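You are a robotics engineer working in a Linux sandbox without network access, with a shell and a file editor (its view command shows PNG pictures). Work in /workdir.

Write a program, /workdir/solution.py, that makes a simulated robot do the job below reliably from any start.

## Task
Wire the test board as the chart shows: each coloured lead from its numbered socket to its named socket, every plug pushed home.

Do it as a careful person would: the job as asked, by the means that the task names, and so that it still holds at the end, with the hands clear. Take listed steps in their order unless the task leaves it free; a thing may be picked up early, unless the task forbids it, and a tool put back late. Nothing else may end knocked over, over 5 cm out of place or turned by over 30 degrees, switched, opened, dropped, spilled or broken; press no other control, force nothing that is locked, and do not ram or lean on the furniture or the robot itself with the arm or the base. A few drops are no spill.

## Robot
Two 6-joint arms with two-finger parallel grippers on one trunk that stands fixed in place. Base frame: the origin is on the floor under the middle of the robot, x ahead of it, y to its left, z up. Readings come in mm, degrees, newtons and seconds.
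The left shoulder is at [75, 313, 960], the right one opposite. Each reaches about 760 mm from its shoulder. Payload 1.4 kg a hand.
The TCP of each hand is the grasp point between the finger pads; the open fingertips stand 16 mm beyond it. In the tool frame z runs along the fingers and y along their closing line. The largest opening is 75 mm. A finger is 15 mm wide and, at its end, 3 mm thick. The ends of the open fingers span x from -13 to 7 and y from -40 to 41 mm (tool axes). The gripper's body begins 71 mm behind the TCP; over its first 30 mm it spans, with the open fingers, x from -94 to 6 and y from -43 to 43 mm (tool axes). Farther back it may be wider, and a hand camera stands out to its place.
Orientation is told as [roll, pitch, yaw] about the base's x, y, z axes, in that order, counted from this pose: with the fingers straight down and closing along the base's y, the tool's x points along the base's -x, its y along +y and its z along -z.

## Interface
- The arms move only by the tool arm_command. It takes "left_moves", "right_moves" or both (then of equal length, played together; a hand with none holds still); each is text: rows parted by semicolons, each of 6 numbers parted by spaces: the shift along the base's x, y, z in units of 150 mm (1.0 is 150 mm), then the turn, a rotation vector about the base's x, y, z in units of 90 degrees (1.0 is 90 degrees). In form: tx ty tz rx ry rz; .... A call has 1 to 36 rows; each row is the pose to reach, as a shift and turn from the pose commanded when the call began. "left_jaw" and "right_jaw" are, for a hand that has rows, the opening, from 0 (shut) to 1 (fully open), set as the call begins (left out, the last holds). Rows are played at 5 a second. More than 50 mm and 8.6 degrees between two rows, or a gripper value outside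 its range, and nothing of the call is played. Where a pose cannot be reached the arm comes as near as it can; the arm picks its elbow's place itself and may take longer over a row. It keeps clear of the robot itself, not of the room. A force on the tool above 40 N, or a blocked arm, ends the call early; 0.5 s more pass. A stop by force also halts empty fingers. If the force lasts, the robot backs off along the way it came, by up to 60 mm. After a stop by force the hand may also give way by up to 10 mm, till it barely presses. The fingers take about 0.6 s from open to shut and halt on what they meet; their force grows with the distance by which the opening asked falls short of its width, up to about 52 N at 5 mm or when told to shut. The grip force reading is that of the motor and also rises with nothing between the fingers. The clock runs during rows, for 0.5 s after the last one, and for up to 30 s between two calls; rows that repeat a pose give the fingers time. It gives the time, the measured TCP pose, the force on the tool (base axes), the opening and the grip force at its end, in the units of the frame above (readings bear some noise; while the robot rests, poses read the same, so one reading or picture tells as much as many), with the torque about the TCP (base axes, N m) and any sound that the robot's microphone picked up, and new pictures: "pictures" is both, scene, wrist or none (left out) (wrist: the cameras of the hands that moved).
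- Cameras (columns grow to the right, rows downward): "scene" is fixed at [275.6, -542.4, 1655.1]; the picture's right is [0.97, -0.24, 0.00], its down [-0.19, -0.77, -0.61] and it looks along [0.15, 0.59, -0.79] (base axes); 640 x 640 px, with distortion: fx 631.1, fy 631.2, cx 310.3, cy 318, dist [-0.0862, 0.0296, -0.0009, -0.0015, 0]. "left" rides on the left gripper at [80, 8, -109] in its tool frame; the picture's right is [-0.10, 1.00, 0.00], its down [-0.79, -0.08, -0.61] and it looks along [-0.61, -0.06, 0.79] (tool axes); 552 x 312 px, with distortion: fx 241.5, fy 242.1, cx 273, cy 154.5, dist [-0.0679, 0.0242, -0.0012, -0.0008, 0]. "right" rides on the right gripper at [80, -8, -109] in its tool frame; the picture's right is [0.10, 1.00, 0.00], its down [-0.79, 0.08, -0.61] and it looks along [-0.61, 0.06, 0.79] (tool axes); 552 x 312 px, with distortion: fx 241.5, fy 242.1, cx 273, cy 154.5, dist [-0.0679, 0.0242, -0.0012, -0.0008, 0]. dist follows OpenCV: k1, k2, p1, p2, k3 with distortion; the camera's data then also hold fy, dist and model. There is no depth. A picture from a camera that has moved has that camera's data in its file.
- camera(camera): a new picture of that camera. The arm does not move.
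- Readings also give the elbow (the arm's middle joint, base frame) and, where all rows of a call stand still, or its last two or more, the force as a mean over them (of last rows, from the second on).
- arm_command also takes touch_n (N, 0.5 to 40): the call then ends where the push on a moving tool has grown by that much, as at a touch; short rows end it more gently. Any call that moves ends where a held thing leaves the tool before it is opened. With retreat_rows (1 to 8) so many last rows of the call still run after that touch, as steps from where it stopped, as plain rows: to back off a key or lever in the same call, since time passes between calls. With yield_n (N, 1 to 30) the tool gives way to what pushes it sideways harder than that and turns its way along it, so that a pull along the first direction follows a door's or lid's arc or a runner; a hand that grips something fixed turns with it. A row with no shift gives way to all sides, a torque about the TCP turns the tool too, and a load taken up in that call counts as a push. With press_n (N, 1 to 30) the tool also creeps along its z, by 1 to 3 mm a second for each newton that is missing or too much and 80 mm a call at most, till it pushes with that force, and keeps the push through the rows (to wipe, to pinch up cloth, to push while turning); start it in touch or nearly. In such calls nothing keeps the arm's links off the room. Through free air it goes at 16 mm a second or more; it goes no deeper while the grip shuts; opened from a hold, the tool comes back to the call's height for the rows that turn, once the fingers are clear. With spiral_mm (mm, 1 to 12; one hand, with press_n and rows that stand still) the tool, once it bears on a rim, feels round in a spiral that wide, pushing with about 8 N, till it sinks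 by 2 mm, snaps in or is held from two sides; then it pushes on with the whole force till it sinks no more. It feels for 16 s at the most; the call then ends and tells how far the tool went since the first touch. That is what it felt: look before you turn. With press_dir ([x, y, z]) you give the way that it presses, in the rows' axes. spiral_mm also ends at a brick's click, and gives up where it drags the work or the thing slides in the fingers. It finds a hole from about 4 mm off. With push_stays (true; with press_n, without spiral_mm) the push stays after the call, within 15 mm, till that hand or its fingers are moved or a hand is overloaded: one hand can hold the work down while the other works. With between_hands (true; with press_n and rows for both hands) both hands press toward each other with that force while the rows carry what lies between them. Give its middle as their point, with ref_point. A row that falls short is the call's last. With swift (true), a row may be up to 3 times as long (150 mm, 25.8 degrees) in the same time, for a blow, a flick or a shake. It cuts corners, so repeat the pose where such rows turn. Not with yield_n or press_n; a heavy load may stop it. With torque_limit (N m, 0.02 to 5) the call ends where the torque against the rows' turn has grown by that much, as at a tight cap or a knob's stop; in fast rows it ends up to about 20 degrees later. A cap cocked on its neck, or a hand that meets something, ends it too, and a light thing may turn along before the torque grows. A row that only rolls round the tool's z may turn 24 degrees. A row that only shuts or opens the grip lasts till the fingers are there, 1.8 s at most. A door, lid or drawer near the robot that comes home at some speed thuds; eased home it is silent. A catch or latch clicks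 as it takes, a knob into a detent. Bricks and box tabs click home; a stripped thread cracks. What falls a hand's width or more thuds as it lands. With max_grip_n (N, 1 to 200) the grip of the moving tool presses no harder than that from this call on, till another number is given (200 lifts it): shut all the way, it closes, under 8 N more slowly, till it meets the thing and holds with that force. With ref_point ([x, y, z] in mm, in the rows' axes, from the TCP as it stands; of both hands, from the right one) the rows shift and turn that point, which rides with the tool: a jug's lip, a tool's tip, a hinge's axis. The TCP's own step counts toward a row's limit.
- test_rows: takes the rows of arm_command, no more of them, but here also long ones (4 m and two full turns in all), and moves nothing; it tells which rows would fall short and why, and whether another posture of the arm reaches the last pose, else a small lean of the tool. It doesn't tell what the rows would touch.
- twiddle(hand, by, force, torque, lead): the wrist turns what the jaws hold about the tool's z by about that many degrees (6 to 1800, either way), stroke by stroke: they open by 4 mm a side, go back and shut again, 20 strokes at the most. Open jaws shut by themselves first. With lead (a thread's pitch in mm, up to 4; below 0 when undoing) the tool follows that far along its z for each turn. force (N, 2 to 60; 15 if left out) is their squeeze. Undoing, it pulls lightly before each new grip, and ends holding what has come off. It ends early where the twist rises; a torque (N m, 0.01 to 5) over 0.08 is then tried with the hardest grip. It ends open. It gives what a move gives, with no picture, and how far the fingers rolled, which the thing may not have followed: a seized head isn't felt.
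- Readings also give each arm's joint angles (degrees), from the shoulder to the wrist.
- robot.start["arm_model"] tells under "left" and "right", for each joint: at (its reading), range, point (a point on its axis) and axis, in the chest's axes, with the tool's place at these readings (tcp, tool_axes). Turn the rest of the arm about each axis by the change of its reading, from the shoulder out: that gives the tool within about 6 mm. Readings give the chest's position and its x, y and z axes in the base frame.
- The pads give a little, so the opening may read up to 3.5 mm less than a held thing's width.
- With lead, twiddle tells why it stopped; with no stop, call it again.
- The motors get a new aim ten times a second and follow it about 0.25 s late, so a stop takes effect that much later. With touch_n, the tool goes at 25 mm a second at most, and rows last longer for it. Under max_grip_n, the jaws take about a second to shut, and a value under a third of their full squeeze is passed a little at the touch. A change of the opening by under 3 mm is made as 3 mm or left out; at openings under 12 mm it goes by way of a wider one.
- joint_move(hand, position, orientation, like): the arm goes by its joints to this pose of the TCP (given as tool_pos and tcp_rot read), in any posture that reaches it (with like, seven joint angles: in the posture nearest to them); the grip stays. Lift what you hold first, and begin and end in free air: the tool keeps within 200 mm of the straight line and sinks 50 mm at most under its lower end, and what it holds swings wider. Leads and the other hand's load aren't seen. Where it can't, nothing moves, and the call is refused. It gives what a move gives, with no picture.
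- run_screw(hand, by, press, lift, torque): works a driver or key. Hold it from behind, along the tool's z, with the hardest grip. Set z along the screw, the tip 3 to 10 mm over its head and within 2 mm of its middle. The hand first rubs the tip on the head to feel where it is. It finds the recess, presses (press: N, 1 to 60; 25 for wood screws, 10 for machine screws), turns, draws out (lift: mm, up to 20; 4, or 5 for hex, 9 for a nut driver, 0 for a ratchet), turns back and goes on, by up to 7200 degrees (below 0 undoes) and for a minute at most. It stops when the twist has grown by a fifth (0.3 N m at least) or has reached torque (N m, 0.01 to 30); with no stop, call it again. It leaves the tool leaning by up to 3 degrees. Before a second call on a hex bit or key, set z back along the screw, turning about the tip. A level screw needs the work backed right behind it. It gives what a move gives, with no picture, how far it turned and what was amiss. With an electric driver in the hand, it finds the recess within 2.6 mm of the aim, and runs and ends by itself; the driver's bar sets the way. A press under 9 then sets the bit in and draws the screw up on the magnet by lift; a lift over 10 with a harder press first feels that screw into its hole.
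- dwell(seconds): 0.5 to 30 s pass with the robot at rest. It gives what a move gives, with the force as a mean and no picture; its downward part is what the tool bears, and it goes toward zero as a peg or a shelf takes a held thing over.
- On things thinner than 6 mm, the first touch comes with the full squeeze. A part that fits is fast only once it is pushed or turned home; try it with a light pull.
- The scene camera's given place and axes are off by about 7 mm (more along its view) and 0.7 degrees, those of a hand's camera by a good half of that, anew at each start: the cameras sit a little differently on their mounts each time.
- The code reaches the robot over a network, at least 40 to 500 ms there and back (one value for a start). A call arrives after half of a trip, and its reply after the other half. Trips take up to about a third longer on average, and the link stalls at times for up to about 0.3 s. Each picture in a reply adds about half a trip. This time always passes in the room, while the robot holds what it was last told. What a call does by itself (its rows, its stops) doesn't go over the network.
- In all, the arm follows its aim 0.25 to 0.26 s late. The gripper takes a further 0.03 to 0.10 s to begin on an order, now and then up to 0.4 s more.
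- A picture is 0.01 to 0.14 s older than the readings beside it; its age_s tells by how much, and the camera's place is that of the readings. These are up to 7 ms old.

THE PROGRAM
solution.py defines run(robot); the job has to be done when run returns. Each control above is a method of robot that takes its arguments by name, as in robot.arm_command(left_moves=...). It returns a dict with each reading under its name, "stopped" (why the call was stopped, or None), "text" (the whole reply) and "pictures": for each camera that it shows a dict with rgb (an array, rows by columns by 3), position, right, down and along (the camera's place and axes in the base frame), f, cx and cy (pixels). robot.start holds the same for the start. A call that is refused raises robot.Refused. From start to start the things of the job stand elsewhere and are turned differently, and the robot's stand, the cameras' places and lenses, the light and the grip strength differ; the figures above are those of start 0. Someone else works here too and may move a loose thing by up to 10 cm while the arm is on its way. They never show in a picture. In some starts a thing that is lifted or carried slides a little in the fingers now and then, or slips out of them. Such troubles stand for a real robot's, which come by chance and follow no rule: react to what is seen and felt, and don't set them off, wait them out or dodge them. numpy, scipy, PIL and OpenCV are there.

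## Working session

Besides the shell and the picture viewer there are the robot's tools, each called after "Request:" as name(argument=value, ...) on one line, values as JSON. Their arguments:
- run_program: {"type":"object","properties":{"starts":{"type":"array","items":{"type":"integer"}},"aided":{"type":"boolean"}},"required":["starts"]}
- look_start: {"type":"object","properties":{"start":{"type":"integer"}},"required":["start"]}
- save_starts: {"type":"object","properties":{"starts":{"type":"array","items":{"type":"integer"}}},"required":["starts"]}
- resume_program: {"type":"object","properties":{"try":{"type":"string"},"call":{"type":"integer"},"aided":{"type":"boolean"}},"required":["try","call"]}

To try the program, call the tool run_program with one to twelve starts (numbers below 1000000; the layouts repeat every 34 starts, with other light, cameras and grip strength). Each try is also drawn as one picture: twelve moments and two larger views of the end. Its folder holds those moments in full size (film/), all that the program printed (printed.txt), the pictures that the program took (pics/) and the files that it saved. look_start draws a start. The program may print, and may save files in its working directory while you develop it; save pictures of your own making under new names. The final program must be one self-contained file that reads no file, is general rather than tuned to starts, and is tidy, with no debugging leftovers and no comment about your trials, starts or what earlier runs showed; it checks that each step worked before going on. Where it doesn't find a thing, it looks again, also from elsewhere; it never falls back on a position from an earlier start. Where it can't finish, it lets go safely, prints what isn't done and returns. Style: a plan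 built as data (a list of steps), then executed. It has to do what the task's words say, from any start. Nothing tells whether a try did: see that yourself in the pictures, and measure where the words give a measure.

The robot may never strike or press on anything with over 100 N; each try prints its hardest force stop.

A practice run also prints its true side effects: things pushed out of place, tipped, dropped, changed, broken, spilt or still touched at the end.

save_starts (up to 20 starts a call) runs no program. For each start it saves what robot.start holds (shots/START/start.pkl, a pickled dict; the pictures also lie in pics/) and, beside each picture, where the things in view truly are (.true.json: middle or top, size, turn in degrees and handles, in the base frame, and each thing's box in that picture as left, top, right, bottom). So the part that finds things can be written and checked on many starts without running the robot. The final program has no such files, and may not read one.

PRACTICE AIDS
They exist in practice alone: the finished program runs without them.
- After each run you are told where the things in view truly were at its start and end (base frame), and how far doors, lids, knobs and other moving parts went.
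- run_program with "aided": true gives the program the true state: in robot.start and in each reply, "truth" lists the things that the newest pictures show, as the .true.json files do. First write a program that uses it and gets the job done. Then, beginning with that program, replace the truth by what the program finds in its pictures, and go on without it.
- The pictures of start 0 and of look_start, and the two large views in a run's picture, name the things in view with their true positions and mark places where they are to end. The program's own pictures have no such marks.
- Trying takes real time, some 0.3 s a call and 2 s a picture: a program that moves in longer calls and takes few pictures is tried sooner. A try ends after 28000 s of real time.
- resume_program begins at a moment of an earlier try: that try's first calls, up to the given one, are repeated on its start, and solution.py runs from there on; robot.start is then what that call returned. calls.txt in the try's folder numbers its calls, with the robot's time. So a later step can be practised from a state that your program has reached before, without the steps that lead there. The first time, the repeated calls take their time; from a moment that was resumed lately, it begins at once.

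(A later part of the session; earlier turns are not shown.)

```bash
cd /workdir; cat src/c_see.py
```

```text
# ---------------------------------------------------------------- colours
# As shares of the white of the board's labels.

COLOURS = {"red": (0.82, 0.28, 0.27), "green": (0.27, 0.64, 0.38), "blue": (0.27, 0.45, 0.80),
           "orange": (0.95, 0.55, 0.25), "purple": (0.53, 0.34, 0.74), "brown": (0.53, 0.35, 0.25),
           "white": (1.0, 1.0, 1.0), "yellow": (1.02, 0.86, 0.26)}


def label_white(view, board):
    """The colours that this picture gives to the white of the number labels."""
    spots = [mouth(Socket(False, index)) * [1, 1, 0] + [NUMBER_LABEL[:, 0].mean(), y, 0]
             for index in range(SOCKETS) for y in (-11, 11)]
    pixels = view.pixels(place(board, spots))
    return view.sample(pixels)[view.shows(pixels)]


def unlike(shades, colour, light=0.45):
    """How far shades are from a colour; brightness counts less than hue."""
    ratio = np.log((shades + 0.05) / np.add(colour, 0.05))
    level = ratio.mean(-1)
    return np.hypot(dist(ratio, level[..., None]) / 0.25, level / light)


# ---------------------------------------------------------------- the chart
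# Its frame: origin in the middle of the card's foot, z up the card, y to its left, x out of its back.

Lead = namedtuple("Lead", "colour numbered named")

CHART_LEAN, CHART_PITCH = 30.0, 50.0
CHART_CARD = ((-5.0, -220.0, 0.0), (150.0, 220.0, 320.0))
CHART_ROWS = ((83.0, 14.5), (231.0, 11.5))  # each row's height on the card, and half that of its squares
CHART_SQUARES = np.array([[(0.0, ((SOCKETS - 1) / 2 - index) * CHART_PITCH, z) for index in range(SOCKETS)]
                          for z, _ in CHART_ROWS])
CHART_PAPER = CHART_SQUARES[:, :, None] + np.array([[0, CHART_PITCH / 2, 0], [0, -CHART_PITCH / 2, 0]])


def chart_model(eye):
    rows = []
    for squares, (_, half) in zip(CHART_SQUARES, CHART_ROWS):
        for middle, side, t in itertools.product(squares, (1, -1), (-8, 8)):
            rows += [np.r_[middle + [0, side * 14.5, t], UP], np.r_[middle + [0, t, side * half], 0, 1, 0]]
    points, along = np.split(np.array(rows), 2, axis=1)
    return Edges(points, along, np.ones((len(eye), len(points))), None)


def read_chart(view, board):
    """The chart's pose, and the colour of each of its squares against its paper (nan where it doesn't show)."""
    feet = place(board, np.stack(np.mgrid[170:380:8, -260:261:8, -15:-14], -1).reshape(-1, 3))
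    found = []
    for yaw in range(-35, 36, 5):
        R = board.R @ rz(yaw) @ ry(CHART_LEAN)
        pixels = view.pixels(feet[:, None, None] + CHART_SQUARES @ R.T)
        beside = view.pixels(feet[:, None, None, None] + CHART_PAPER @ R.T)
        squares, paper = view.sample(pixels), view.sample(beside)
        contrast = dist(paper, squares[..., None, :]).min(-1) - dist(paper[..., 0, :], paper[..., 1, :])
        score = (contrast.clip(-30, 60) * view.shows(pixels) * view.shows(beside).all(-1)).sum((1, 2))
        found += [(score[k], feet[k], R) for k in np.argsort(-score)[:2]]
    _, p, R = max(found, key=lambda item: item[0])
    starts = p + CHART_PITCH * np.arange(-2, 3)[:, None] * R[:, 1]
    p, R, support = fit_poses([view], starts, np.tile(R, (5, 1, 1)), chart_model, Pose(p, R),
                              spread_of([15, 100, 8], 4, R), (6, 5, 4, 3, 2, 2))
    chart = Pose(p[support.argmax()], R[support.argmax()])
    pixels, beside = view.pixels(place(chart, CHART_SQUARES)), view.pixels(place(chart, CHART_PAPER))
    shown = view.shows(pixels) & view.shows(beside).all(-1) & (support.max() > 60)
    return chart, np.where(shown[..., None], view.sample(pixels) / view.sample(beside).mean(2), np.nan)


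def leads_of(squares):
    """The leads that the chart's two rows of coloured squares ask for; None if a square is in doubt."""
    if np.isnan(squares).any():
        return None
    costs = [np.array([unlike(row, colour) for colour in COLOURS.values()]) for row in squares]
    orders = [linear_sum_assignment(cost)[1] for cost in costs]
    if any((cost.argmin(1) != order).any() for cost, order in zip(costs, orders)):
        return None
    return [Lead(colour, Socket(False, int(low)), Socket(True, int(high))) for colour, low, high in zip(COLOURS, *orders)]


# ---------------------------------------------------------------- finding plugs

Plug = namedtuple("Plug", "pose support")

PLUG_MIDDLE = np.array([0.0, 0.0, -12.0])
PLUG_REACHES = (5, 4, 3, 2, 2, 1.5, 1.5)


def spot_plugs(view, plane, half, colour, turns, count, shaded=False):
    """Where a plane shows something like a plug: a coloured body with a black boot.

    The search covers half mm each way along the plane's x and y, with the plug turned by any of
    turns from x. Gives the bodies' middles and the ways that they point.
    """
    cell = 1.5
    flat = np.stack(np.mgrid[-half[0] - 30:half[0] + 30:cell, -half[1] - 30:half[1] + 30:cell, 0:1], -1)[:, :, 0]
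    pixels = view.pixels(place(plane, flat))
    shades, shown = view.sample(pixels) / view.white, view.shows(pixels)
    like = np.float32(np.exp(-unlike(shades, COLOURS[colour], 0.9 if shaded else 0.45) ** 2 / 2) * shown)
    dark = np.float32(np.clip((0.55 - shades.max(-1)) / 0.3, 0, 1) * shown)
    around = np.stack(np.mgrid[-30:30.1:cell, -30:30.1:cell], -1)
    scores = []
    for turn in turns:
        x, y = np.moveaxis(around @ rz(turn)[:2, :2], -1, 0)
        y = np.abs(y)

        def mean(image, inside):
            return cv2.filter2D(image, -1, np.float32(inside) / inside.sum())

        body = mean(like, (np.abs(x) < 10) & (y < 6)) - 0.6 * mean(like, (np.abs(x) < 14) & (y > 12) & (y < 17))
        boot = mean(dark, (np.abs(x + 16.5) < 3.5) & (y < 3)) - 0.7 * mean(dark, (np.abs(x + 19) < 5) & (y > 8) & (y < 12))
        if shaded and colour == "white":
            body = 1 - mean(dark, (x > -10) & (x < 20) & (y < 12)) - mean(np.float32(~shown), (np.abs(x + 17) < 8) & (y < 8))
        scores.append(np.maximum(body, 0) * (np.maximum(boot, 0) + 0.1))
    scores = np.array(scores)
    best, which = scores.max(0), scores.argmax(0)
    rows, columns = np.nonzero((best == cv2.dilate(best, np.ones((11, 11)))) & (best > 0.015))
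    return [(place(plane, flat[i, j]), plane.R @ rz(turns[which[i, j]])[:, 0])
            for i, j in sorted(zip(rows, columns), key=lambda at: -best[at])[:count]]


def plug_at(middle, tip, wide):
    """The pose of a plug from its body's middle, the way its tip points and about that of its wide side."""
    narrow = unit(np.cross(tip, wide))
    R = np.c_[np.cross(narrow, tip), narrow, tip]
    return Pose(middle - R @ PLUG_MIDDLE, R)


def fit_plug(views, starts, spread, reaches=PLUG_REACHES):
    """The best fit of a plug from several starting poses, each with this spread."""
    p, R = np.array([pose.p for pose in starts]), np.array([pose.R for pose in starts])
    p, R, support = fit_poses(views, p, R, plug_model, Pose(p, R), spread, reaches)
    best = support.argmax()
    return Plug(Pose(p[best], R[best]), support[best])


def plug_shades(view, plug):
    """The colours of a plug's body, on the face that the camera sees best, of its boot and of its tip; nan if hidden."""
    eye = (view.pose.p - plug.p) @ plug.R
    out = np.eye(3)[np.abs(eye[:2]).argmax()]
    across, face = np.cross(out, UP), out * np.sign(eye)
    shades = []
    for offset, half, heights in ((face * BODY[1], 3, (-7, -12, -17)), (face * 3, 1, (-27, -28.5, -30)),
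                                  (face * TIP[1], 1.5, (3.5, 5, 6.5))):
        points = np.array([offset + t * across + z * UP for t in (-half, 0, half) for z in heights])
        pixels = view.pixels(place(plug, points))
        shown = view.shows(pixels) & ~(box_hides(eye, points, BODY[0] - 1, BODY[1] + 1) & (half < 3))
        shades.append(np.median(view.sample(pixels)[shown], 0) / view.white if shown.sum() > 4 else np.full(3, np.nan))
    return shades


def looks_like(view, plug, colour, ground):
    """Whether what shows of a plug at this pose has the right colours, allowing for glare, and not that of the ground."""
    body, boot, end = plug_shades(view, plug)
    costs = {name: min(np.hypot(unlike(body, np.add(shade, glare)), 3 * glare) for glare in (0, 0.1, 0.2, 0.3))
             for name, shade in COLOURS.items()}
    return (costs[colour] < min(1.2, unlike(body, ground)) and min(costs, key=costs.get) == colour
            and not boot.min() > 0.5 * body.min() + 0.15 and not unlike(end, COLOURS["white"]) > 1.5)


def might_be(view, plug, colour):
    """Whether what shows of a plug at this pose has about the right hue and a dark boot, in any light."""
    body, boot, _ = plug_shades(view, plug)
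    seen, wanted = (np.divide(shade, np.mean(shade) + 0.01) - 1 for shade in (body, COLOURS[colour]))
    seen, wanted = seen - seen.mean(), wanted - wanted.mean()
    hue = dist(seen) < 0.3 if colour == "white" else unit(seen) @ unit(wanted) > 0.88 and dist(seen) > 0.18 * dist(wanted)
    return hue and not boot.min() > 0.6 * body.max() + 0.1


def lying_plugs(view, colour, middle, half, z, rough=False):
    """The plugs of one colour that lie about a place on ground of height z, the clearest first."""
    plugs = []
    for spot, tip in spot_plugs(view, Pose(np.r_[middle[:2], z + 9], np.eye(3)), half, colour, range(0, 360, 15), 5):
        starts = [plug_at(spot - 2 * UP + step * tip, rz(turn) @ tip, np.cross(UP, tip))
                  for step in (-4, 0, 4) for turn in (-10, 10)]
        plug = fit_plug([view], starts, spread_of([6, 6, 6], 15) if rough else spread_of([5, 5, 1.5], [5, 5, 12]))
        around = view.pixels(spot + np.array([rz(turn) @ [32, 0, -9] for turn in range(0, 360, 20)]))
        if (plug.support > 38 and looks_like(view, plug.pose, colour, np.median(view.sample(around), 0) / view.white)
                and all(dist(plug.pose.p, other.pose.p) > 10 for other in plugs)):
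            plugs.append(plug)
    return sorted(plugs, key=lambda plug: -plug.support)


def crossing(eyes, points, guess):
    """Where the lines from eyes through points come nearest to each other; the guess settles what they leave open."""
    across = [np.eye(3) - np.outer(way, way) for way in unit(np.subtract(points, eyes))]
    return np.linalg.solve(sum(across) + 0.002 * np.eye(3), sum(a @ eye for a, eye in zip(across, eyes)) + 0.002 * guess)


def sight_axes(view, point):
    """Axes for a plane that faces the camera at a point: x downward, z along the line of sight."""
    way = unit(point - view.pose.p)
    level = unit(np.cross(way, -UP))
    return np.c_[np.cross(level, way), level, way]


def hanging_plug(view, colour, middle, half):
    """The plug that hangs near a place, within half mm (up or down, sideways); None if there is none.

    Its distance and roll are rough.
    """
    def fitted(boot, ways, scales):
        sight = unit(boot - view.pose.p)
        starts = [plug_at(view.pose.p + scale * (boot - view.pose.p) + 16.5 * way, way, rotmat(roll * way) @ np.cross(way, sight))
                  for scale in scales for way in ways for roll in (0.3, 1.3, 2.3)]
        return fit_plug([view], starts, spread_of([4, 4, 20], 9, sight_axes(view, boot)), (6, 5, 4, 3, 2, 2, 1.5, 1.5))

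    facing, plugs = unit((middle - view.pose.p) * [1, 1, 0]), []
    plane = Pose(middle, np.c_[-UP, np.cross(facing, -UP), facing])
    for spot, tip in spot_plugs(view, plane, half, colour, range(-75, 76, 15), 4, True):
        ways = [tip, unit(tip + facing), unit(tip - facing)] + [rotmat(turn * facing) @ -UP for turn in (0, 0.3, -0.3)]
        plug = fitted(spot - 16.5 * tip, ways, (0.9, 1.1))
        plugs += [plug, fitted(place(plug.pose, [0, 0, -28.5]), [plug.pose.R[:, 2]], (0.8, 0.9, 1.0, 1.1, 1.25))]
    return max((plug for plug in plugs if plug.support > 36 and might_be(view, plug.pose, colour)),
               key=lambda plug: plug.support, default=None)


def roll_misfit(view, middle, rolls):
    """How badly the run of shades across a plug's body and tip suits each of these turns about its axis."""
    tip, sight = rolls[0, :, 2], middle - view.pose.p
    across = unit(np.cross(tip, sight))
    x = np.arange(-13.0, 13.1, 0.3)
    slope = abs(unit(sight) @ tip)
    total = 0.0
    for half, radius, heights, worth in ((BODY[1], 0.9, (9 - 12 * slope) * np.linspace(-1, 1, 15), 1.0),
                                         (TIP[1], 0.3, np.linspace(15.5, 19, 5), 0.6)):
        reach = x[np.abs(x) < dist(half) + 2.5]
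        profile = view.sample(view.pixels(middle + heights[:, None, None] * tip + reach[:, None] * across)).mean(0)
        corners = (half - radius) * [(1, 1, 0), (1, -1, 0), (-1, -1, 0), (-1, 1, 0)] @ np.swapaxes(rolls, 1, 2)
        depth = corners @ unit(sight)
        seen = corners @ across / (1 + depth / dist(sight))
        inner = np.take_along_axis(seen, depth.argmin(1)[:, None], 1)[:, 0] * (1 + radius / dist(half))
        edges = np.stack([seen.min(1) - radius, inner, seen.max(1) + radius], -1)
        shift, scale, blur = np.array(list(itertools.product(np.arange(-1.2, 1.3, 0.15), (0.985, 1.0, 1.015), (0.4, 0.6, 0.85)))).T[..., None, None]
        steps = ndtr((reach - (edges[:, None, :, None] * scale + shift)) / blur)
        basis = -np.diff(steps, axis=-2, prepend=1, append=0)
        alike = np.outer([0, 1, -1, 0], [0, 1, -1, 0]) * 0.3 + 1e-3 * np.eye(4)
        pull = basis @ profile
        error = (profile ** 2).sum() - (pull * np.linalg.solve(basis @ np.swapaxes(basis, -1, -2) + alike, pull)).sum((-1, -2))
        total = total + worth * np.log(error.min(1) / len(reach) + 4)
    return total


def plug_from(views, plugs):
    """The pose of a plug that was found in pictures from different sides; its roll may be a quarter turn off."""
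    eyes, middles = np.array([view.pose.p for view in views]), np.array([place(plug, PLUG_MIDDLE) for plug in plugs])
    middle = crossing(eyes, middles, middles[-1])
    sights = unit(middles - eyes)
    normals = unit(np.cross(sights, [plug.R[:, 2] for plug in plugs]))
    tip = unit(np.linalg.solve(normals.T @ normals + 0.005 * np.eye(3), plugs[-1].R[:, 2]))
    rolls = np.array([plug_at(middle, tip, plugs[-1].R[:, 0]).R @ rz(angle) for angle in range(0, 180, 3)])
    seen = [point + sight * ((middle - point) @ sight) for point, sight in zip(middles, sights)]
    misfit = sum(roll_misfit(*pair, rolls) for pair in zip(views, seen))
    return plug_at(seen[-1], tip, rolls[misfit.argmin(), :, 0])


def plug_near(view, guess, colour, doubt, depth=None, turn=3.0):
    """The plug within about doubt of a guess, or None. It lies at the guess's height, unless a doubt in depth is given."""
    axes = sight_axes(view, guess.p) if depth else np.eye(3)
    steps = np.linspace(-doubt, doubt, 2 * int(np.ceil(doubt / 3.5)) + 1)
    p = guess.p + np.array(list(itertools.product(steps, steps, (0,)))) @ axes.T
    R = np.tile(guess.R, (len(p), 1, 1))
    p, R, support = fit_poses([view], p, R, plug_model, Pose(p, R), spread_of([3, 3, depth or 1], turn, axes), PLUG_REACHES)
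    for k in np.argsort(-support)[:8]:
        if support[k] > 20 and might_be(view, Pose(p[k], R[k]), colour):
            return Plug(Pose(p[k], R[k]), support[k])
    return None


def held_plug(view, tool, held, across=0.4, along=2.0, slant=1.5):
    """Where the plug sits in the fingers, from about where it sat; the numbers tell how unsure that is."""
    guess = compose(tool, held)
    closing = tool.R[:, 1]
    axes = np.c_[closing, np.cross(guess.R[:, 2], closing), guess.R[:, 2]]
    steps, turns = (np.linspace(-1.3, 1.3, 2 * int(doubt / size) + 3) * doubt for doubt, size in ((along, 2), (slant, 5)))
    p, R = (np.array(part) for part in zip(*((guess.p + step * axes[:, 2], rotmat(np.radians(turn) * closing) @ guess.R)
                                             for step in steps for turn in turns)))
    p, R, support = fit_poses([view], p, R, plug_model, guess, spread_of([0.7, across, along], [slant, 1.5, 1.5], axes), PLUG_REACHES)
    best = support.argmax()
    return Plug(compose(inverse(tool), Pose(p[best], R[best])), support[best])
```

```bash
cd /workdir; cat src/d_motion.py src/e_survey.py
```

```text
# ---------------------------------------------------------------- motion

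# Balls (x, y, z, radius) that cover the gripper in the tool's frame; a finger's y counts from its pad.
FINGER_BALLS = np.array([(-2, 1.5, 9, 7.5), (-6, 3, -4, 11), (-11, 6, -20, 16), (-14, 10, -44, 22), (-42, 8, -46, 17),
                         (-72, 8, -58, 18)], float)
PALM_BALLS = np.array([(x, y, -82, 30) for x in (-18, -70) for y in (-22, 22)] +
                      [(-44, 0, -120, 35), (-44, 0, -166, 42), (92, 0, -120, 22), (55, 0, -112, 12), (20, 0, -110, 15)], float)
WORLD = Pose(np.zeros(3), np.eye(3))
FURNITURE = {"table": (WORLD, (-500, -2000, 0), (2000, 2000, TABLE_Z)), "stand": (WORLD, (-500, -480, 840), (150, 480, 900))}
CLEAR = 25.0


def between(hand, start, goal, part, by_joints):
    if by_joints:
        first, last = joints(hand, start)[0], joints(hand, goal)[0]
        return forward(hand, first + (last - first) * part)[0]
    return Pose(start.p + (goal.p - start.p) * part, rotmat(rotvec(goal.R @ start.R.T) * part) @ start.R)


def gap(first, second):
    return (dist(first[:, None, :3], second[:, :3]) - first[:, 3:] - second[:, 3]).min()


def box_gap(box, balls):
    frame, low, high = box
    local = (balls[:, :3] - frame.p) @ frame.R
    return (dist(local, np.clip(local, low, high)) - balls[:, 3]).min()


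def gripper_balls(pose, width):
    finger = FINGER_BALLS + [0, width / 2, 0, 0]
    balls = np.r_[finger, finger * [1, -1, 1, 1], PALM_BALLS]
    return np.c_[place(pose, balls[:, :3]), balls[:, 3]]


class Arm:
    """What is known of one arm: its joint offsets, its flex under its weight, its camera's mount, its load."""

    def __init__(self, hand):
        self.hand = hand
        self.offset, self.flex = np.zeros(6), np.zeros(6)
        self.mount = self.seen_mount = self.white = None
        self.hanging = np.zeros(3)  # from the fingers to the free end of a lead

    def balls(self, pose, width):
        """Balls that cover the arm and the lead that hangs from it."""
        _, axes, (_, upper, elbow, fore, wrist, _) = forward(self.hand, joints(self.hand, pose)[0])
        motor = SIDE[self.hand] * axes[4]
        parts = np.linspace(0, 1, 6)[:, None]
        links = np.r_[upper + parts[1:] * (elbow - upper), elbow + parts * (fore - elbow),
                      [(fore + wrist) / 2 + 35 * motor, wrist + 68 * motor]]
        lead = pose.p + np.arange(dist(self.hanging), 70, -30)[:, None] * unit(self.hanging)
        return np.r_[gripper_balls(pose, width), np.c_[links, [48] * 5 + [53] * 5 + [50, 50, 44]],
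                     np.c_[lead, np.full(len(lead), 15)]]

    def slip(self, q):
        """How far the joints truly are beyond their readings."""
        tool, axes, places = forward(self.hand, q)
        lever = (axes * np.cross(place(tool, [0, 0, -120]) - places, -UP)).sum(1)
        return self.offset + self.flex * lever / 300

    def true(self, read):
        q = joints(self.hand, read)[0]
        return forward(self.hand, q + self.slip(q))[0]

    def command(self, pose):
        q = joints(self.hand, pose)[0]
        return forward(self.hand, q - self.slip(q - self.offset))[0]

    def room(self, *poses):
        """The least room left to a joint's limit at these poses; below 0 if one is out of reach."""
        least = np.inf
        for pose in poses:
            q, excess = joints(self.hand, pose)
            q = q - self.offset
            least = min(least, (q - JOINT_RANGE[:, 0]).min(), (JOINT_RANGE[:, 1] - q).min(), -50 * excess or np.inf)
        return least


class Arms:
    """Drives both arms. Poses given and returned are true ones, as far as the arms' errors are known."""

    def __init__(self, robot):
        self.robot = robot
        self.readings = dict(robot.start)
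        self.arm = {hand: Arm(hand) for hand in HANDS}
        self.sent = {hand: self.read(hand) for hand in HANDS}
        self.adrift = set()  # hands whose aim is in doubt since a stop
        self.boxes = dict(FURNITURE)
        self.cables = None  # a box in which a hand that goes sideways may catch on cables
        self.slack = lambda poses: np.inf  # of whatever ties the hands
        self.popped = False  # whether a plug may have come out
        self.chance = np.random.default_rng(0)

    def note(self, reply):
        self.readings.update(reply)
        self.popped |= "pop" in reply["text"]
        return reply

    def read(self, hand):
        turn = Rotation.from_euler("xyz", self.readings[hand + "_tcp_rot"], degrees=True)
        return Pose(np.array(self.readings[hand + "_tool_pos"], float), turn.as_matrix() @ DOWN)

    def pose(self, hand):
        return self.arm[hand].true(self.read(hand))

    def aim(self, hand):
        return self.arm[hand].true(self.sent[hand])

    def width(self, hand):
        return self.readings[hand + "_gripper_width"]

    def force(self, hand):
        return np.array(self.readings[hand + "_contact_force"])

    def look(self, hand):
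        picture, arm = self.note(self.robot.camera(camera=hand))["pictures"][hand], self.arm[hand]
        if arm.mount is None:
            camera = Pose(np.array(picture["position"], float),
                          np.array([picture["right"], picture["down"], picture["along"]], float).T)
            arm.mount = arm.seen_mount = fit_mount([picture], compose(inverse(self.read(hand)), camera))
        view = View(picture, compose(self.pose(hand), arm.mount), arm.white)
        view.covered = hand_mask(view, self.pose(hand), self.width(hand))
        return view

    def play(self, paths, opening=None, **options):
        """Runs rows of poses, one list for each moving hand; tells whether all were played."""
        paths = {hand: [self.arm[hand].command(pose) for pose in path] for hand, path in paths.items()}
        for first in range(0, len(next(iter(paths.values()))), 24):
            request = {}
            for hand, path in paths.items():
                start = self.sent[hand]
                rows = [np.r_[(pose.p - start.p) / 150, rotvec(pose.R @ start.R.T) / (np.pi / 2)]
                        for pose in path[first:first + 24]]
                request[hand + "_moves"] = "; ".join(" ".join(f"{v:.5f}" for v in row) for row in rows)
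                if opening and hand in opening and first == 0:
                    request[hand + "_jaw"] = min(opening[hand] / OPEN, 1.0)
            try:
                reply = self.note(self.robot.arm_command(**request, **options))
            except self.robot.Refused as reason:
                raise Failed(f"a move was refused: {reason}")
            short = reply["stopped"] or "out of reach" in reply["text"]
            for hand, path in paths.items():
                self.sent[hand] = self.read(hand) if short else path[first:first + 24][-1]
            if short:
                self.adrift.update(paths)
                return False
        return True

    def move(self, goals, by_joints=False, step=40.0, rest=0, **options):
        """Takes hands to their goals along a straight line, or evenly in their joints."""
        count = 1
        while True:
            paths = {hand: [between(hand, self.aim(hand), goal, k / count, by_joints) for k in range(count + 1)]
                     for hand, goal in goals.items()}
            excess = max(max(dist(b.p, a.p) / step, angle_of(b.R @ a.R.T) / min(7.5, step / 5))
                         for path in paths.values() for a, b in zip(path, path[1:]))
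            if excess <= 1:
                return self.play({hand: path[1:] + path[-1:] * rest for hand, path in paths.items()}, **options)
            count = max(count + 1, int(count * excess))

    def margin(self, poses, nearer=None):
        """The room that is left, in mm, if hands stood at these poses: to joint limits, things and each other.

        nearer tells by how much the hands may come nearer than usual to a named box, or to each other.
        """
        nearer = nearer or {}
        least = min(4 * self.arm[hand].room(pose) for hand, pose in poses.items())
        if least < 0:
            return least - 100
        both = self.both(poses)
        balls = {hand: self.arm[hand].balls(both[hand], self.width(hand)) for hand in HANDS}
        moved = np.concatenate([balls[hand] for hand in poses])
        return min(least, self.slack(both), gap(*balls.values()) + nearer.get("hands", 0),
                   *(box_gap(box, moved) + nearer.get(name, 0) for name, box in self.boxes.items()))

    def both(self, poses):
        return {hand: poses[hand] if hand in poses else self.aim(hand) for hand in HANDS}

    def cable_gap(self, poses):
        if not self.cables:
            return np.inf
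        return min(box_gap(self.cables, gripper_balls(pose, self.width(hand))) for hand, pose in poses.items())

    def over_cables(self, poses, margin):
        """These poses, raised until the grippers are clear of the cables, or as far as there is room and slack."""
        room, slack = min(margin(poses), 10) - 1, min(self.slack(self.both(poses)), 45) - 1
        while self.cable_gap(poses) < 0:
            raised = {hand: shifted(pose, 15 * UP) for hand, pose in poses.items()}
            if margin(raised) < room or self.slack(self.both(raised)) < slack:
                break
            poses = raised
        return poses

    def route(self, start, goals, margin):
        """The legs of a way that keeps a margin, each as poses and whether to go by the joints; none if there is no way."""
        def way(first, last):
            """Whether the straight way (False) or that by joints (True) is free; None if neither is."""
            length = max(dist(first[h].p, last[h].p) + 3 * angle_of(first[h].R @ last[h].R.T) for h in goals)
            parts = sorted(np.linspace(0, 1, int(length / 25) + 3), key=lambda part: abs(part - 0.5))
            for by_joints in (False, True):
                if all(margin({h: between(h, first[h], last[h], part, by_joints) for h in goals}) > need for part in parts):
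                    return by_joints
            return None

        def detours():
            yield []
            for rise in (60, 120, 200):
                yield [{hand: shifted(poses[hand], rise * UP) for hand in goals} for poses in (start, goals)]
            for size in np.linspace(0.2, 2.0, 600):
                yield [{hand: Pose(middle.p + size * self.chance.normal([0, 30 * SIDE[hand], 20], 60),
                                   rotmat(self.chance.normal(0, 0.2 * size, 3)) @ middle.R)
                        for hand in goals for middle in [between(hand, start[hand], goals[hand], part, True)]}
                       for part in np.sort(self.chance.random(self.chance.integers(1, 3)))]

        need = min(CLEAR, margin(start) - 4, margin(goals) - 4)
        for stops in detours():
            legs = list(zip([start] + stops, stops + [goals]))
            if all(margin(stop) > need for stop in stops) and all(way(*leg) is not None for leg in legs):
                return [(leg[1], way(*leg)) for leg in legs]
        return []

    def travel(self, goals, step=40.0, rest=2, **nearer):
        """Takes hands to their goals round all obstacles; among the cables they go straight up and down, if they can."""
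        def margin(poses):
            return self.margin(poses, nearer)

        def wary(poses):
            return min(margin(poses), self.cable_gap(poses) + CLEAR + depth)

        if margin(goals) < 0:
            raise Failed("a pose is out of reach")
        start = {hand: self.aim(hand) for hand in goals}
        first, last = self.over_cables(start, margin), self.over_cables(goals, margin)
        depth = -min(self.cable_gap(first), self.cable_gap(last), 0)
        legs = self.route(first, last, wary)
        if legs:
            legs = [(first, False)] * (first is not start) + legs + [(goals, False)] * (last is not goals)
        legs = legs or self.route(start, goals, margin)
        if not legs:
            raise Failed("no free way was found")
        if not all(self.move(poses, by_joints, step, rest * (poses is goals)) for poses, by_joints in legs):
            raise Failed("an arm was stopped on its way")
        self.realign(goals)

    def realign(self, goals):
        """A stop under load leaves the robot's own aim off the one that is kept here; in free air that shows."""
        for hand in self.adrift & set(goals):
            self.adrift.remove(hand)
            self.wait(0.5)
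            self.sent[hand] = self.read(hand)
            self.move({hand: goals[hand]}, rest=1)

    def best(self, options, enough=CLEAR, at_least=0.0, **nearer):
        """Of options in order of liking, each a list of hand poses, the first with enough room, else the roomiest."""
        most, choice = at_least, None
        for option in options:
            least = np.inf
            for poses in option:
                least = min(least, self.margin(poses, nearer))
                if least <= most:
                    break
            if least > most:
                most, choice = least, option
            if most >= enough:
                break
        if choice is None:
            raise Failed("no pose with room enough was found")
        return choice

    def wait(self, seconds):
        self.note(self.robot.dwell(seconds=seconds))

    def grip(self, hand, width, force=200, rows=4):
        self.play({hand: [self.aim(hand)] * rows}, opening={hand: width}, max_grip_n=force)
        return self.width(hand)

    def settle(self, hand, goal, within=0.6, tries=4):
        """Works against the joints' friction and sag until the tool reads at its goal, or bears on something."""
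        for _ in range(tries):
            here, aim = self.pose(hand), self.aim(hand)
            if dist(goal.p, here.p) < within and angle_of(goal.R @ here.R.T) < 2 * within or dist(self.force(hand)) > 20:
                break
            turn = rotmat(0.7 * rotvec(goal.R @ here.R.T))
            self.move({hand: Pose(aim.p + 0.9 * (goal.p - here.p), turn @ aim.R)}, rest=2)


# ---------------------------------------------------------------- finding the board and the arms' errors

Sighting = namedtuple("Sighting", "hand read board")  # a tool reading, and the board in that camera's frame

GOOD_BOARD = 250.0
HOME = {hand: Pose(np.array([280.0, 430.0 * SIDE[hand], 1000.0]), pointing(0, 0)) for hand in HANDS}
FLEX = np.array([0.0, 0.2, 0.6, 1.0, 1.0, 0.5])


def calibrate(arms, sightings):
    """Sets the arms' errors so that all sightings agree on one level board, and gives that board."""
    doubt = np.r_[0.5, 0.5, 0.6, 4, 4, 4, 0.6, 0.8, 0.8, 0.8, 0.3, 0.3, 0.3]
    mounts = {hand: arms.arm[hand].seen_mount for hand in HANDS if arms.arm[hand].seen_mount}
    middle = [NAMED_X / 2, 0, SOCKET_Z / 2]

    def apply(x):
        for (hand, mount), y in zip(mounts.items(), x[3:].reshape(len(mounts), -1) * doubt):
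            arm = arms.arm[hand]
            arm.offset, arm.flex = y[:6], FLEX * (1 + y[6])
            arm.mount = Pose(mount.p + y[7:10], rotmat(np.radians(y[10:])) @ mount.R)
        return Pose(np.array([x[0], x[1], BOARD_Z]), rz(x[2]))

    def misfit(x):
        board, rows = apply(x), [x[3:], [x[2] / 5]]
        for hand, read, seen in sightings:
            seen = compose(compose(arms.arm[hand].true(read), arms.arm[hand].mount), seen)
            rows += [place(seen, middle) - place(board, middle), np.degrees(rotvec(seen.R @ board.R.T)) * 4]
        return np.concatenate(rows)

    start = np.r_[450.0, 50.0, 0.0, np.zeros(len(mounts) * len(doubt))]
    return apply(least_squares(misfit, least_squares(misfit, start).x, loss="soft_l1", f_scale=2.0).x)


def aimed_at(target, R, distance, lead=0.3):
    """The tool pose whose camera has the target just clear of its fingertips."""
    return Pose(target - R @ (np.array([80.0, 0.0, -109.0]) + distance * unit([-lead, 0, 1])), R)


def survey(arms):
    """Shows the board to each hand's camera from several postures; gives the board."""
    sightings, board = [], None
    arms.travel(HOME)
    for hand in HANDS:
        s, whites = SIDE[hand], []
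        places = [(330, 100 * s), (300, 20 * s), (380, 180 * s)]
        if board is not None:
            places.insert(0, (np.clip(board.p[0] - 110, 270, 380), s * np.clip(s * board.p[1] + 30, -40, 200)))
        for x, y in places:
            arms.travel(*arms.best([{hand: Pose(np.array([x, y, 1010.0]), pointing(-10 * s, tilt))}] for tilt in range(5, 45, 4)))
            view = arms.look(hand)
            seen, support = seek_board(view)
            if support > GOOD_BOARD:
                break
        else:
            raise Failed("the board was not found")
        for posture in (None, (0, 35, 240), (-45, 42, 260), (25, 15, 250), (-60, 10, 280), (0, 40, 200)):
            if posture:
                yaw, tilt, distance = posture
                arms.travel(*arms.best([{hand: aimed_at(place(board, [50, s * y, 10]), pointing(s * yaw * k, tilt + more), distance)}]
                                       for k in (1, 0.5, 0, -1) for more in (0, 10, 20) for y in (0, 40, 80, 120)))
                view = arms.look(hand)
                seen, support = fit_board(view, board, 6.0)
            if support > GOOD_BOARD:
                sightings.append(Sighting(hand, arms.read(hand), compose(inverse(view.pose), seen)))
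                board = calibrate(arms, sightings)
                whites += list(label_white(view, seen))
        arms.arm[hand].white = np.median(whites, 0)
        arms.travel({hand: HOME[hand]})
    return board


def study_chart(arms, board):
    """Looks at the chart until all its squares have been read; gives its pose and the leads that it asks for."""
    chart = Pose(place(board, [260, 0, -15]), board.R @ ry(CHART_LEAN))
    first = "left" if board.p[1] > 0 else "right"
    for hand in (first, OTHER[first]):
        for yaw, distance, lead in ((0, 520, 0.38), (0, 560, 0.34), (-15, 520, 0.38), (15, 520, 0.42), (0, 460, 0.36)):
            target, facing = place(chart, [0, 0, 160]), heading(chart.R[:, 0]) + yaw
            arms.travel(*arms.best([{hand: aimed_at(target, pointing(facing - SIDE[hand] * turn, tilt), distance - less, lead)}]
                                   for less in (0, 50, 100) for turn in (0, 10, 20, 30) for tilt in (48, 40, 56)))
            seen, squares = read_chart(arms.look(hand), board)
            if np.isfinite(squares[..., 0]).sum() > SOCKETS:
                chart = seen
            leads = leads_of(squares)
            if leads:
                arms.travel({hand: HOME[hand]})
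                return chart, leads
        arms.travel({hand: HOME[hand]})
    raise Failed("the chart could not be read")


def look_down(arms, hand, target, distance):
    """A picture of a place on the table, from as steeply above as the arm can."""
    toward = heading(target - shoulder(hand))
    arms.travel(*arms.best([{hand: aimed_at(target, pointing(toward + turn, tilt), distance)}]
                           for tilt in range(-10, 60, 5) for turn in (0, 30, -30, 90, -90)))
    return arms.look(hand)
```

```bash
cd /workdir; cat src/f_job.py src/g_pick.py
```

```text
# ---------------------------------------------------------------- holding a plug
# A hold is the plug's pose in the tool's frame. The plugging hand holds a plug by its neck, the helper by its
# front, so that one can pass it to the other. A hold by the rear only serves to pass it to the helper.

PAD_CORNERS = np.array([(5.5, 0, -15), (5.5, 0, 16), (-8, 0, 16), (-13, 0, 6), (-26.5, 0, -14.5)])
PAD = np.concatenate([np.linspace(a, b, 30) for a, b in zip(PAD_CORNERS, PAD_CORNERS[1:])])
PAD_MIDDLE = np.array([-2.5, 0.0, 11.0])
GRIP_FORCE = 30.0
WIDE_SIDE, NARROW_SIDE = (14.3, 16.3), (12.4, 14.3)  # the opening that is read
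WIDTHS = {"neck": WIDE_SIDE, "rear": (12.4, 21.0), "front": (8.5, 16.3)}


def hold_by(part, slant, depth):
    """The hold with the plug's tip slanted from the fingers toward the camera, and the fingertips depth past its axis."""
    tip = ry(slant) @ UP
    R = np.c_[[0, 1, 0], np.cross(tip, [0, 1, 0]), tip]
    past, along = PAD @ R[:, 1] * np.sign(slant), PAD @ tip
    axis = past.max() - depth
    near = np.abs(past - axis) < 3
    shoulder = along[near].min() + 5 if part == "front" else along[near].max() + 10
    return Pose(R @ [0, axis * np.sign(slant), shoulder], R)


def slant_of(hold):
    return np.degrees(np.arctan2(hold.R[0, 2], hold.R[2, 2]))


def squared(hold):
    """A hold as the shut fingers make it: the plug midway between them and flat against their pads."""
    tip = unit(hold.R[:, 2] * [1, 0, 1])
    wide = np.array([0.0, np.sign(hold.R[1, 0]), 0.0])
    return Pose(hold.p * [1, 0, 1], np.c_[wide, np.cross(tip, wide), tip])


def grasp_of(plug, hold, flip=0):
    """The tool pose that has a plug, or that plug turned by flip about its axis, in a hold."""
    return compose(Pose(plug.p, plug.R @ rz(flip)), inverse(hold))


def pad_span(hold):
    """From where to where along a held plug, counted from its shoulder, the pads cross its axis."""
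    pad = place(inverse(hold), PAD)
    off = dist(pad[:, :2])
    return np.percentile(pad[off < off.min() + 3, 2], [0, 100])


def crosswise(hold):
    """Whether the fingers are on the plug's wide faces."""
    return abs(hold.R[1, 0]) < 0.7


# ---------------------------------------------------------------- the job's state

CABLES_BOX = ((-70.0, -200.0, 0.0), (160.0, 200.0, 190.0))  # where the loops of the leads that are in may stand
BOARD_BOX = ((WOOD[0, 0], WOOD[0, 1], -15.0), (WOOD[1, 0], WOOD[1, 1], 55.0))
UPRIGHT = np.array([[0.0, 1.0, 0.0], [1.0, 0.0, 0.0], [0.0, 0.0, -1.0]])  # a seated plug's axes in the board's frame
CABLE_LENGTH, BEND_RADIUS = 309.0, 18.0
STRETCHED, EASED = 245.0, 215.0  # between the boots of a lead that has little slack, and some more
SHORTEST_SPAN = 170.0  # between two hands; with less, the cable winds round their fingers
CLOSE_WORK = dict(board=100, table=100, hands=100)


class Job:
    """The bench as it was found, and how far the work has got."""

    def __init__(self, arms):
        self.arms = arms
        self.board = self.chart = self.leads = None
        self.views = []  # pictures of the table
        self.grips = {}  # for each hand that holds the lead in work: by which part of a plug
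        self.holds = {}  # and how
        self.lead = None  # the lead in work
        self.seated = set()  # sockets that have their plug
        self.proud = set()  # and those among them in which it isn't quite home
        self.failures = defaultdict(list)  # for each lead, the actions that have failed
        arms.slack = self.slack

    def set_board(self, board):
        self.board = board
        self.arms.boxes["board"] = (board, *BOARD_BOX)
        self.arms.cables = (board, *CABLES_BOX)

    def set_chart(self, chart):
        self.chart = chart
        self.arms.boxes["chart"] = (chart, *CHART_CARD)

    def board_in(self, view):
        """The board as a picture shows it, which takes out what is left of that arm's errors."""
        return fit_board(view, self.board, 2.0)[0]

    def whim(self):
        """A chance share in the cost of an option, so that what has failed is tried in another way."""
        return self.arms.chance.uniform(0, 20) * min(len(self.failures[self.lead]), 3)

    def plug_at(self, socket):
        return compose(self.board, Pose(mouth(socket), UPRIGHT))

    def ends_in(self, lead):
        return [socket for socket in (lead.named, lead.numbered) if socket in self.seated]

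    def over_board(self, point, margin=0.0):
        x, y, _ = place(inverse(self.board), point)
        return WOOD[0, 0] - margin < x < WOOD[1, 0] + margin and abs(y) < WOOD[1, 1] + margin

    def plug_of(self, hand):
        return compose(self.arms.pose(hand), self.holds[hand])

    def boot(self, hand, pose):
        """Where the cable leaves the plug of a hand that stands at this pose."""
        return place(compose(pose, self.holds[hand]), BOOT_END * UP)

    def slack(self, poses):
        """How much of the cable is to spare with the hands at these poses, and how far a free hand is from it."""
        ends = [compose(poses[hand], hold) for hand, hold in self.holds.items()]
        ends += [self.plug_at(socket) for socket in self.ends_in(self.lead)] if ends else []
        if len(ends) < 2:
            return np.inf
        first, second = (place(end, BOOT_END * UP) for end in ends[:2])
        way = unit(second - first)
        bends = np.arccos(np.clip([-ends[0].R[:, 2] @ way, ends[1].R[:, 2] @ way], -1, 1))
        spare = CABLE_LENGTH - dist(first, second) - BEND_RADIUS * (bends - np.sin(bends)).sum()
        free = [hand for hand in HANDS if hand not in self.holds]
        if not free:
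            return min(spare, dist(first, second) - SHORTEST_SPAN)
        palm = np.c_[place(poses[free[0]], PALM_BALLS[:, :3]), PALM_BALLS[:, 3]]
        return min(spare, gap(np.c_[np.linspace(first, second, 8), np.full(8, 15)], palm))

    def has_plug(self, hand, part):
        low, high = WIDTHS[part]
        return low < self.arms.width(hand) < high

    def check_grips(self):
        for hand, part in self.grips.items():
            if not self.has_plug(hand, part):
                raise Failed(f"the plug has slipped in the {hand} hand")

    def move(self, goals, **options):
        if not self.arms.move(goals, **options):
            raise Failed("a move was stopped")
        self.check_grips()

    def travel(self, goals, step=30.0, **options):
        self.arms.travel(goals, step, **options)
        self.check_grips()

    def take(self, hand, part, plug):
        """Shuts a hand on a plug, and tells whether it has it."""
        hold = squared(compose(inverse(self.arms.pose(hand)), plug))
        width = self.arms.grip(hand, 0.0, GRIP_FORCE, 7)
        if self.has_plug(hand, part):
            on_edge = NARROW_SIDE[0] < width < NARROW_SIDE[1]
            self.grips[hand], self.holds[hand] = part, Pose(hold.p, hold.R @ rz(90 * on_edge))
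        return hand in self.grips

    def let_go(self, hand, width=34.0, back=0.0):
        self.grips.pop(hand, None)
        self.holds.pop(hand, None)
        self.arms.arm[hand].hanging = np.zeros(3)
        self.arms.grip(hand, width)
        if back:
            ways = [shifted(backed(self.arms.aim(hand), back * share), up * UP) for share in (1, 0.7, 0.4) for up in (0, 20, 40)]
            self.arms.move({hand: max(ways, key=lambda pose: min(self.arms.margin({hand: pose}, CLOSE_WORK), 10))}, step=18)

    def watch(self, hand, **doubts):
        """Looks how the plug sits in a hand, more widely if it isn't as it was; gives the picture."""
        view, tool = self.arms.look(hand), self.arms.pose(hand)
        plug = held_plug(view, tool, self.holds[hand], **doubts)
        if plug.support < 22:
            other = held_plug(view, tool, self.holds[hand], across=3.0, along=6.0, slant=20.0)
            plug = other if other.support > plug.support + 18 else plug
        if plug.support > 20:
            self.holds[hand] = Pose(plug.pose.p, plug.pose.R if crosswise(plug.pose) else squared(plug.pose).R)
        return view


def backed(pose, by):
    return shifted(pose, -by * pose.R[:, 2])


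def turned(pose, angle, about):
    """A pose swung about the vertical through a point."""
    return Pose(about + rz(angle) @ (pose.p - about), rz(angle) @ pose.R)


def facing(hand, point, turn, tilt, roll=0.0):
    """A tool pose at a point, its fingers turned by turn from straight away from the shoulder, toward the other arm."""
    return Pose(np.array(point, float), pointing(heading(point - shoulder(hand)) - SIDE[hand] * turn, tilt) @ rz(roll))


def liked(options):
    """Options that begin with their cost, the cheapest first and without it; those of endless cost are left out."""
    return [rest for cost, *rest in sorted(options, key=lambda option: option[0]) if cost < np.inf]


def strain(arms, hand, pose):
    """A cost for a pose: how near it is to the joints' limits, and how far from where the arm is."""
    room = arms.arm[hand].room(pose)
    if room < 3:
        return np.inf
    return 2 * max(25 - room, 0) + dist(joints(hand, pose)[0], joints(hand, arms.aim(hand))[0]) / 8


def withdraw(job, hand):
    """Takes an empty hand home, first back out of any tight place."""
    arms = job.arms
    for _ in range(4):
        here = arms.aim(hand)
        if arms.margin({hand: here}) > 15:
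            break
        ways = [shifted(backed(here, back), up * UP) for back, up in ((40, 0), (30, 25), (0, 40), (15, -30))]
        arms.move({hand: max(ways, key=lambda pose: arms.margin({hand: pose}))}, step=15)
    with suppress(Failed):
        arms.travel({hand: HOME[hand]})


def reach_in(job, hand, grasp, by):
    """Goes the last of the way to a grasp, from by before it, allowing for the arm's sag."""
    arms = job.arms
    job.move({hand: shifted(grasp, arms.aim(hand).p - arms.pose(hand).p)}, step=by / 3, rest=2)
    arms.settle(hand, grasp, 1.0, 2)


# ---------------------------------------------------------------- picking a lead off the table

BESIDE_BOARD = [(-130, 250), (20, 250), (170, 250)]
ON_BOARD = [(70, 80), (-90, 80)]
FARTHER_OFF = [(-130, 380), (40, 380), (200, 330), (110, 140), (0, 0), (-130, 140)]


def table_view(job, hand, target, distance):
    view = look_down(job.arms, hand, np.r_[target[:2], TABLE_Z], distance)
    view.cover_box(job.chart, CHART_CARD[0], np.r_[0, CHART_CARD[1][1:]])
    return view


def scan_table(job, places):
    """Takes pictures of places beside the board's middle, on both sides."""
    job.views = []
    for hand in HANDS:
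        for x, y in places:
            job.views.append(table_view(job, hand, place(job.board, [x, SIDE[hand] * y, 0]), 300))
        job.arms.travel({hand: HOME[hand]})


def nearer_hand(job, point):
    return "left" if point[1] > job.board.p[1] / 2 else "right"


def plugs_about(job, view, colour, middle, half, on_board):
    """The plugs of one colour that lie about a place: on the table, and if asked for, on the board.

    The lamps and the plugs that are in look much like them, so those places are left out.
    """
    plugs = [plug for plug in lying_plugs(view, colour, middle, half, TABLE_Z)
             if not any(job.over_board(place(plug.pose, PLUG_MIDDLE) - behind * job.board.R[:, 0], -5) for behind in (0, 35))]
    for z in (BOARD_Z, BOARD_Z + SOCKET_Z) if on_board else ():
        for plug in lying_plugs(view, colour, middle, half, z, rough=True):
            spot = place(inverse(job.board), place(plug.pose, PLUG_MIDDLE))
            free = spot[0] < NAMED_X + 15 and all(dist(spot[:2], mouth(socket)[:2]) > 24 for socket in job.seated)
            plugs += [plug] if free and job.over_board(plug.pose.p, 20) else []
    return sorted(plugs, key=lambda plug: -plug.support)


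def plugs_at(job, colour, point):
    """The poses of a lead's plugs that a new picture shows near a place."""
    hand = nearer_hand(job, point)
    job.arms.travel({OTHER[hand]: HOME[OTHER[hand]]})
    view = table_view(job, hand, point, 240)
    plugs = (plugs_about(job, view, colour, point, (150, 150), False)
             or [plug for plug in plugs_about(job, view, colour, point, (40, 40), True) if dist(plug.pose.p, point) < 25])
    return [plug.pose for plug in plugs[:2]]


def find_lying(job, colour):
    """The plugs of a lead, as they lie now; looks all over the table and the board if they aren't where they were."""
    middle = place(job.board, [30, 0, 0])
    for places in (None, BESIDE_BOARD + ON_BOARD, FARTHER_OFF):
        if places:
            scan_table(job, places)
        seen = [plug for view in job.views for plug in plugs_about(job, view, colour, middle, (330, 480), places)]
        for plug in sorted(seen, key=lambda plug: -plug.support)[:3 if places else 2]:
            plugs = plugs_at(job, colour, plug.pose.p)
            if plugs:
                return plugs
    raise Failed("it was not found")


def level(plug):
    """A lying plug's pose made exactly flat, its y up."""
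    tip = unit(plug.R[:, 2] * [1, 1, 0])
    return plug_at(place(plug, PLUG_MIDDLE), tip, np.cross(UP, tip))


def table_grasp(plug, part, slant, skew):
    """The tool pose that takes a lying plug, with the fingers turned by skew from square to it."""
    grasp = grasp_of(level(plug), hold_by(part, slant, 4.5), 180 * (slant > 0))
    return turned(grasp, skew, place(grasp, PAD_MIDDLE))


def leeway(job, plug):
    """How much nearer than usual the fingers come to things at a lying plug."""
    return dict(table=20, board=70 if job.over_board(plug.p, 25) else 20)


def plan_pick(job, hand, plugs, part):
    """Which plug to take and how, or None; a hold by the front needs fingers that are nearly square to the plug."""
    exact = part == "front"
    slants = (-65, -75, -60, -85, 90, 100, 110, 80) + (() if exact else (-55, -50, -44, 120, 130, 136))
    skews = (0, 6, -6, 12, -12) if exact else (0, 12, -12, 24, -24, 35, -35, 42, -42)
    costs = [2 * k + 30 * job.over_board(plug.p, 25) + job.whim() for k, plug in enumerate(plugs)]
    ways = liked((cost + 3 * slants.index(slant) + abs(skew) + job.whim() / 3, plug, slant, skew)
                 for cost, plug in zip(costs, plugs) for slant in slants for skew in skews)
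    most, choice = 0.0, None
    for way in ways:
        grasp = table_grasp(way[0], part, *way[1:])
        room = min(job.arms.margin({hand: pose}, leeway(job, way[0])) for pose in (grasp, above(grasp)))
        if room > most:
            most, choice = room, way
        if most > 16:
            break
    return choice


def above(grasp):
    return shifted(backed(grasp, 35), 20 * UP)


def grip_lying(job, hand, colour, part, plug, slant, skew):
    """Takes a plug where it lies."""
    arms = job.arms
    arms.grip(hand, 30.0 + abs(skew) / 3, rows=1)
    arms.travel({hand: above(table_grasp(plug, part, slant, skew))}, **leeway(job, plug))
    for doubt in (10, 2):
        closer = plug_near(arms.look(hand), plug, colour, doubt, 5.0 * job.over_board(plug.p, 5))
        if not closer:
            raise Failed("it is not where it was seen")
        plug = closer.pose
        grasp = table_grasp(plug, part, slant, skew)
        if doubt > 2:
            job.move({hand: shifted(grasp, 18 * UP)}, step=20, rest=3)
    arms.settle(hand, shifted(grasp, 18 * UP), 1.0, 1)
    reach_in(job, hand, grasp, 18)
    if not job.take(hand, part, turned(plug, skew, place(grasp, PAD_MIDDLE))):
        raise Failed("its plug was missed")


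def rake(job, hand, plug):
    """Draws a plug that is too far off toward the board's side with the fingertips; gives about where it ends."""
    arms, middle = job.arms, place(plug, PLUG_MIDDLE) * [1, 1, 0] + (TABLE_Z + 3) * UP
    way = unit((place(job.board, [0, SIDE[hand] * 290, 0]) - middle) * [1, 1, 0])

    def stroke(R):
        corners = np.array([(x, y, 16) for x in (5.5, -8) for y in (-8, 8)]) @ R.T
        lowest = corners[corners[:, 2] < corners[:, 2].min() + 2].mean(0)
        return [{hand: Pose(middle - lowest + by * way + up * UP, R)} for by, up in ((-26, 35), (-26, 0), (80, 0), (90, 45))]

    arms.grip(hand, 13.0)
    stops = arms.best((stroke(facing(hand, middle, turn, tilt, roll).R) for roll in sorted(range(-100, 101, 20), key=abs)
                       for tilt in range(40, 71, 5) for turn in (0, 15)), enough=12, table=10, board=10)
    arms.travel(stops[0])
    arms.settle(hand, stops[0][hand], 1.0, 2)
    sag = arms.aim(hand).p - arms.pose(hand).p
    for stop in stops[1:]:
        job.move({hand: shifted(stop[hand], sag)}, step=10)
    return middle + 80 * way


def bring_nearer(job, hand, colour, plugs):
    """Moves a plug to where the hand can take it squarely; gives about where it ends."""
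    arms, way = job.arms, plan_pick(job, hand, plugs, "rear")
    if not way:
        return rake(job, hand, min(plugs, key=lambda plug: dist(plug.p, shoulder(hand))))
    grip_lying(job, hand, colour, "rear", *way)
    start, plug = arms.aim(hand), job.plug_of(hand)
    options = []
    for x, y, turn in itertools.product((-20, 20, -60), (260, 300), range(-60, 61, 15)):
        laid = Pose(place(job.board, [x, SIDE[hand] * y, -8]), rz(turn) @ plug.R)
        options.append((abs(turn) + strain(arms, hand, table_grasp(laid, "front", -65, 0)), grasp_of(laid, job.holds[hand])))
    goal = arms.best(([{hand: pose}] for pose, in liked(options)), enough=16, table=20, board=15)[0][hand]
    job.move({hand: shifted(start, 40 * UP)}, step=15)
    job.travel({hand: shifted(goal, 40 * UP)}, step=20, board=30)
    job.move({hand: shifted(goal, 2 * UP)}, step=12, rest=1)
    job.let_go(hand, back=50)
    return goal.p


def hoist(job, hand):
    """Lifts a plug; if all its lead is free, straight up, and shakes off any other that has caught on it."""
    arms, start = job.arms, job.arms.aim(hand)
    job.move({hand: shifted(start, 60 * UP)}, step=12)
    if job.ends_in(job.lead):
        return
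    for z, nearest in ((1000.0, 260.0), (1260.0, 380.0)):
        tops = [start.p + share * (shoulder(hand) - start.p) for share in (0, 0.1, 0.2, -0.2, 0.3, -0.4)]
        tops = [np.array([max(x, nearest), y, z]) for x, y, _ in tops]
        job.travel(*arms.best([{hand: pose}] for top in tops for pose in easy_on_cable(job, hand, top, -UP)[:3]), step=25, board=30)
    strokes = [(0, 0, 25), (0, 0, -22)] * 3 + [(0, 20, 20), (0, -20, -18)] * 2 + [(0, 0, 0)] * 3
    arms.play({hand: [shifted(arms.aim(hand), stroke) for stroke in strokes]}, swift=True)
    job.check_grips()
    arms.arm[hand].hanging = -LEAD_LENGTH * UP


def pick_up(job, step):
    """Takes a lead by one plug: the helper by its front, or the plugging hand as it can."""
    lead, plugging = step.lead, step.hand
    plugs = find_lying(job, lead.colour)
    parts = {plugging: "rear", OTHER[plugging]: "front"}
    for _ in range(4):
        near = plugging if job.over_board(plugs[0].p, 25) else nearer_hand(job, plugs[0].p)
        for hand in (near, OTHER[near]):
            way = plan_pick(job, hand, plugs, parts[hand])
            if way:
                job.arms.travel({OTHER[hand]: HOME[OTHER[hand]]})
                grip_lying(job, hand, lead.colour, parts[hand], *way)
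                return hoist(job, hand)
        laid = bring_nearer(job, nearer_hand(job, plugs[0].p), lead.colour, plugs)
        plugs = plugs_at(job, lead.colour, laid) or find_lying(job, lead.colour)
    raise Failed("it could not be brought within reach")


def put_down(job, hand):
    """Lays what a hand holds of a lead out on the table, or on the board if its other end is plugged in."""
    arms, s, anchors = job.arms, SIDE[hand], job.ends_in(job.lead)
    job.grips.pop(hand, None)
    if anchors:
        stops = [(place(job.board, [-90, mouth(anchors[0])[1] + s * 40, 60]), (1, 0, 1))]
    else:
        x, y = max(job.board.p[0] - 90, 310), job.board.p[1]
        stops = [((x + 170, y + s * 400, 1160), -UP), ((x + 130, y + s * 360, 950), (1, s, -2)), ((x, y + s * 260, 790), (2, s, 0))]
    for count, (stop, way) in enumerate(stops):
        arms.arm[hand].hanging = -LEAD_LENGTH * UP * (count == 0 and not anchors)
        arms.travel(*arms.best(([{hand: pose}] for pose in easy_on_cable(job, hand, np.array(stop), way)), enough=12), step=25)
    job.let_go(hand, back=60)
```

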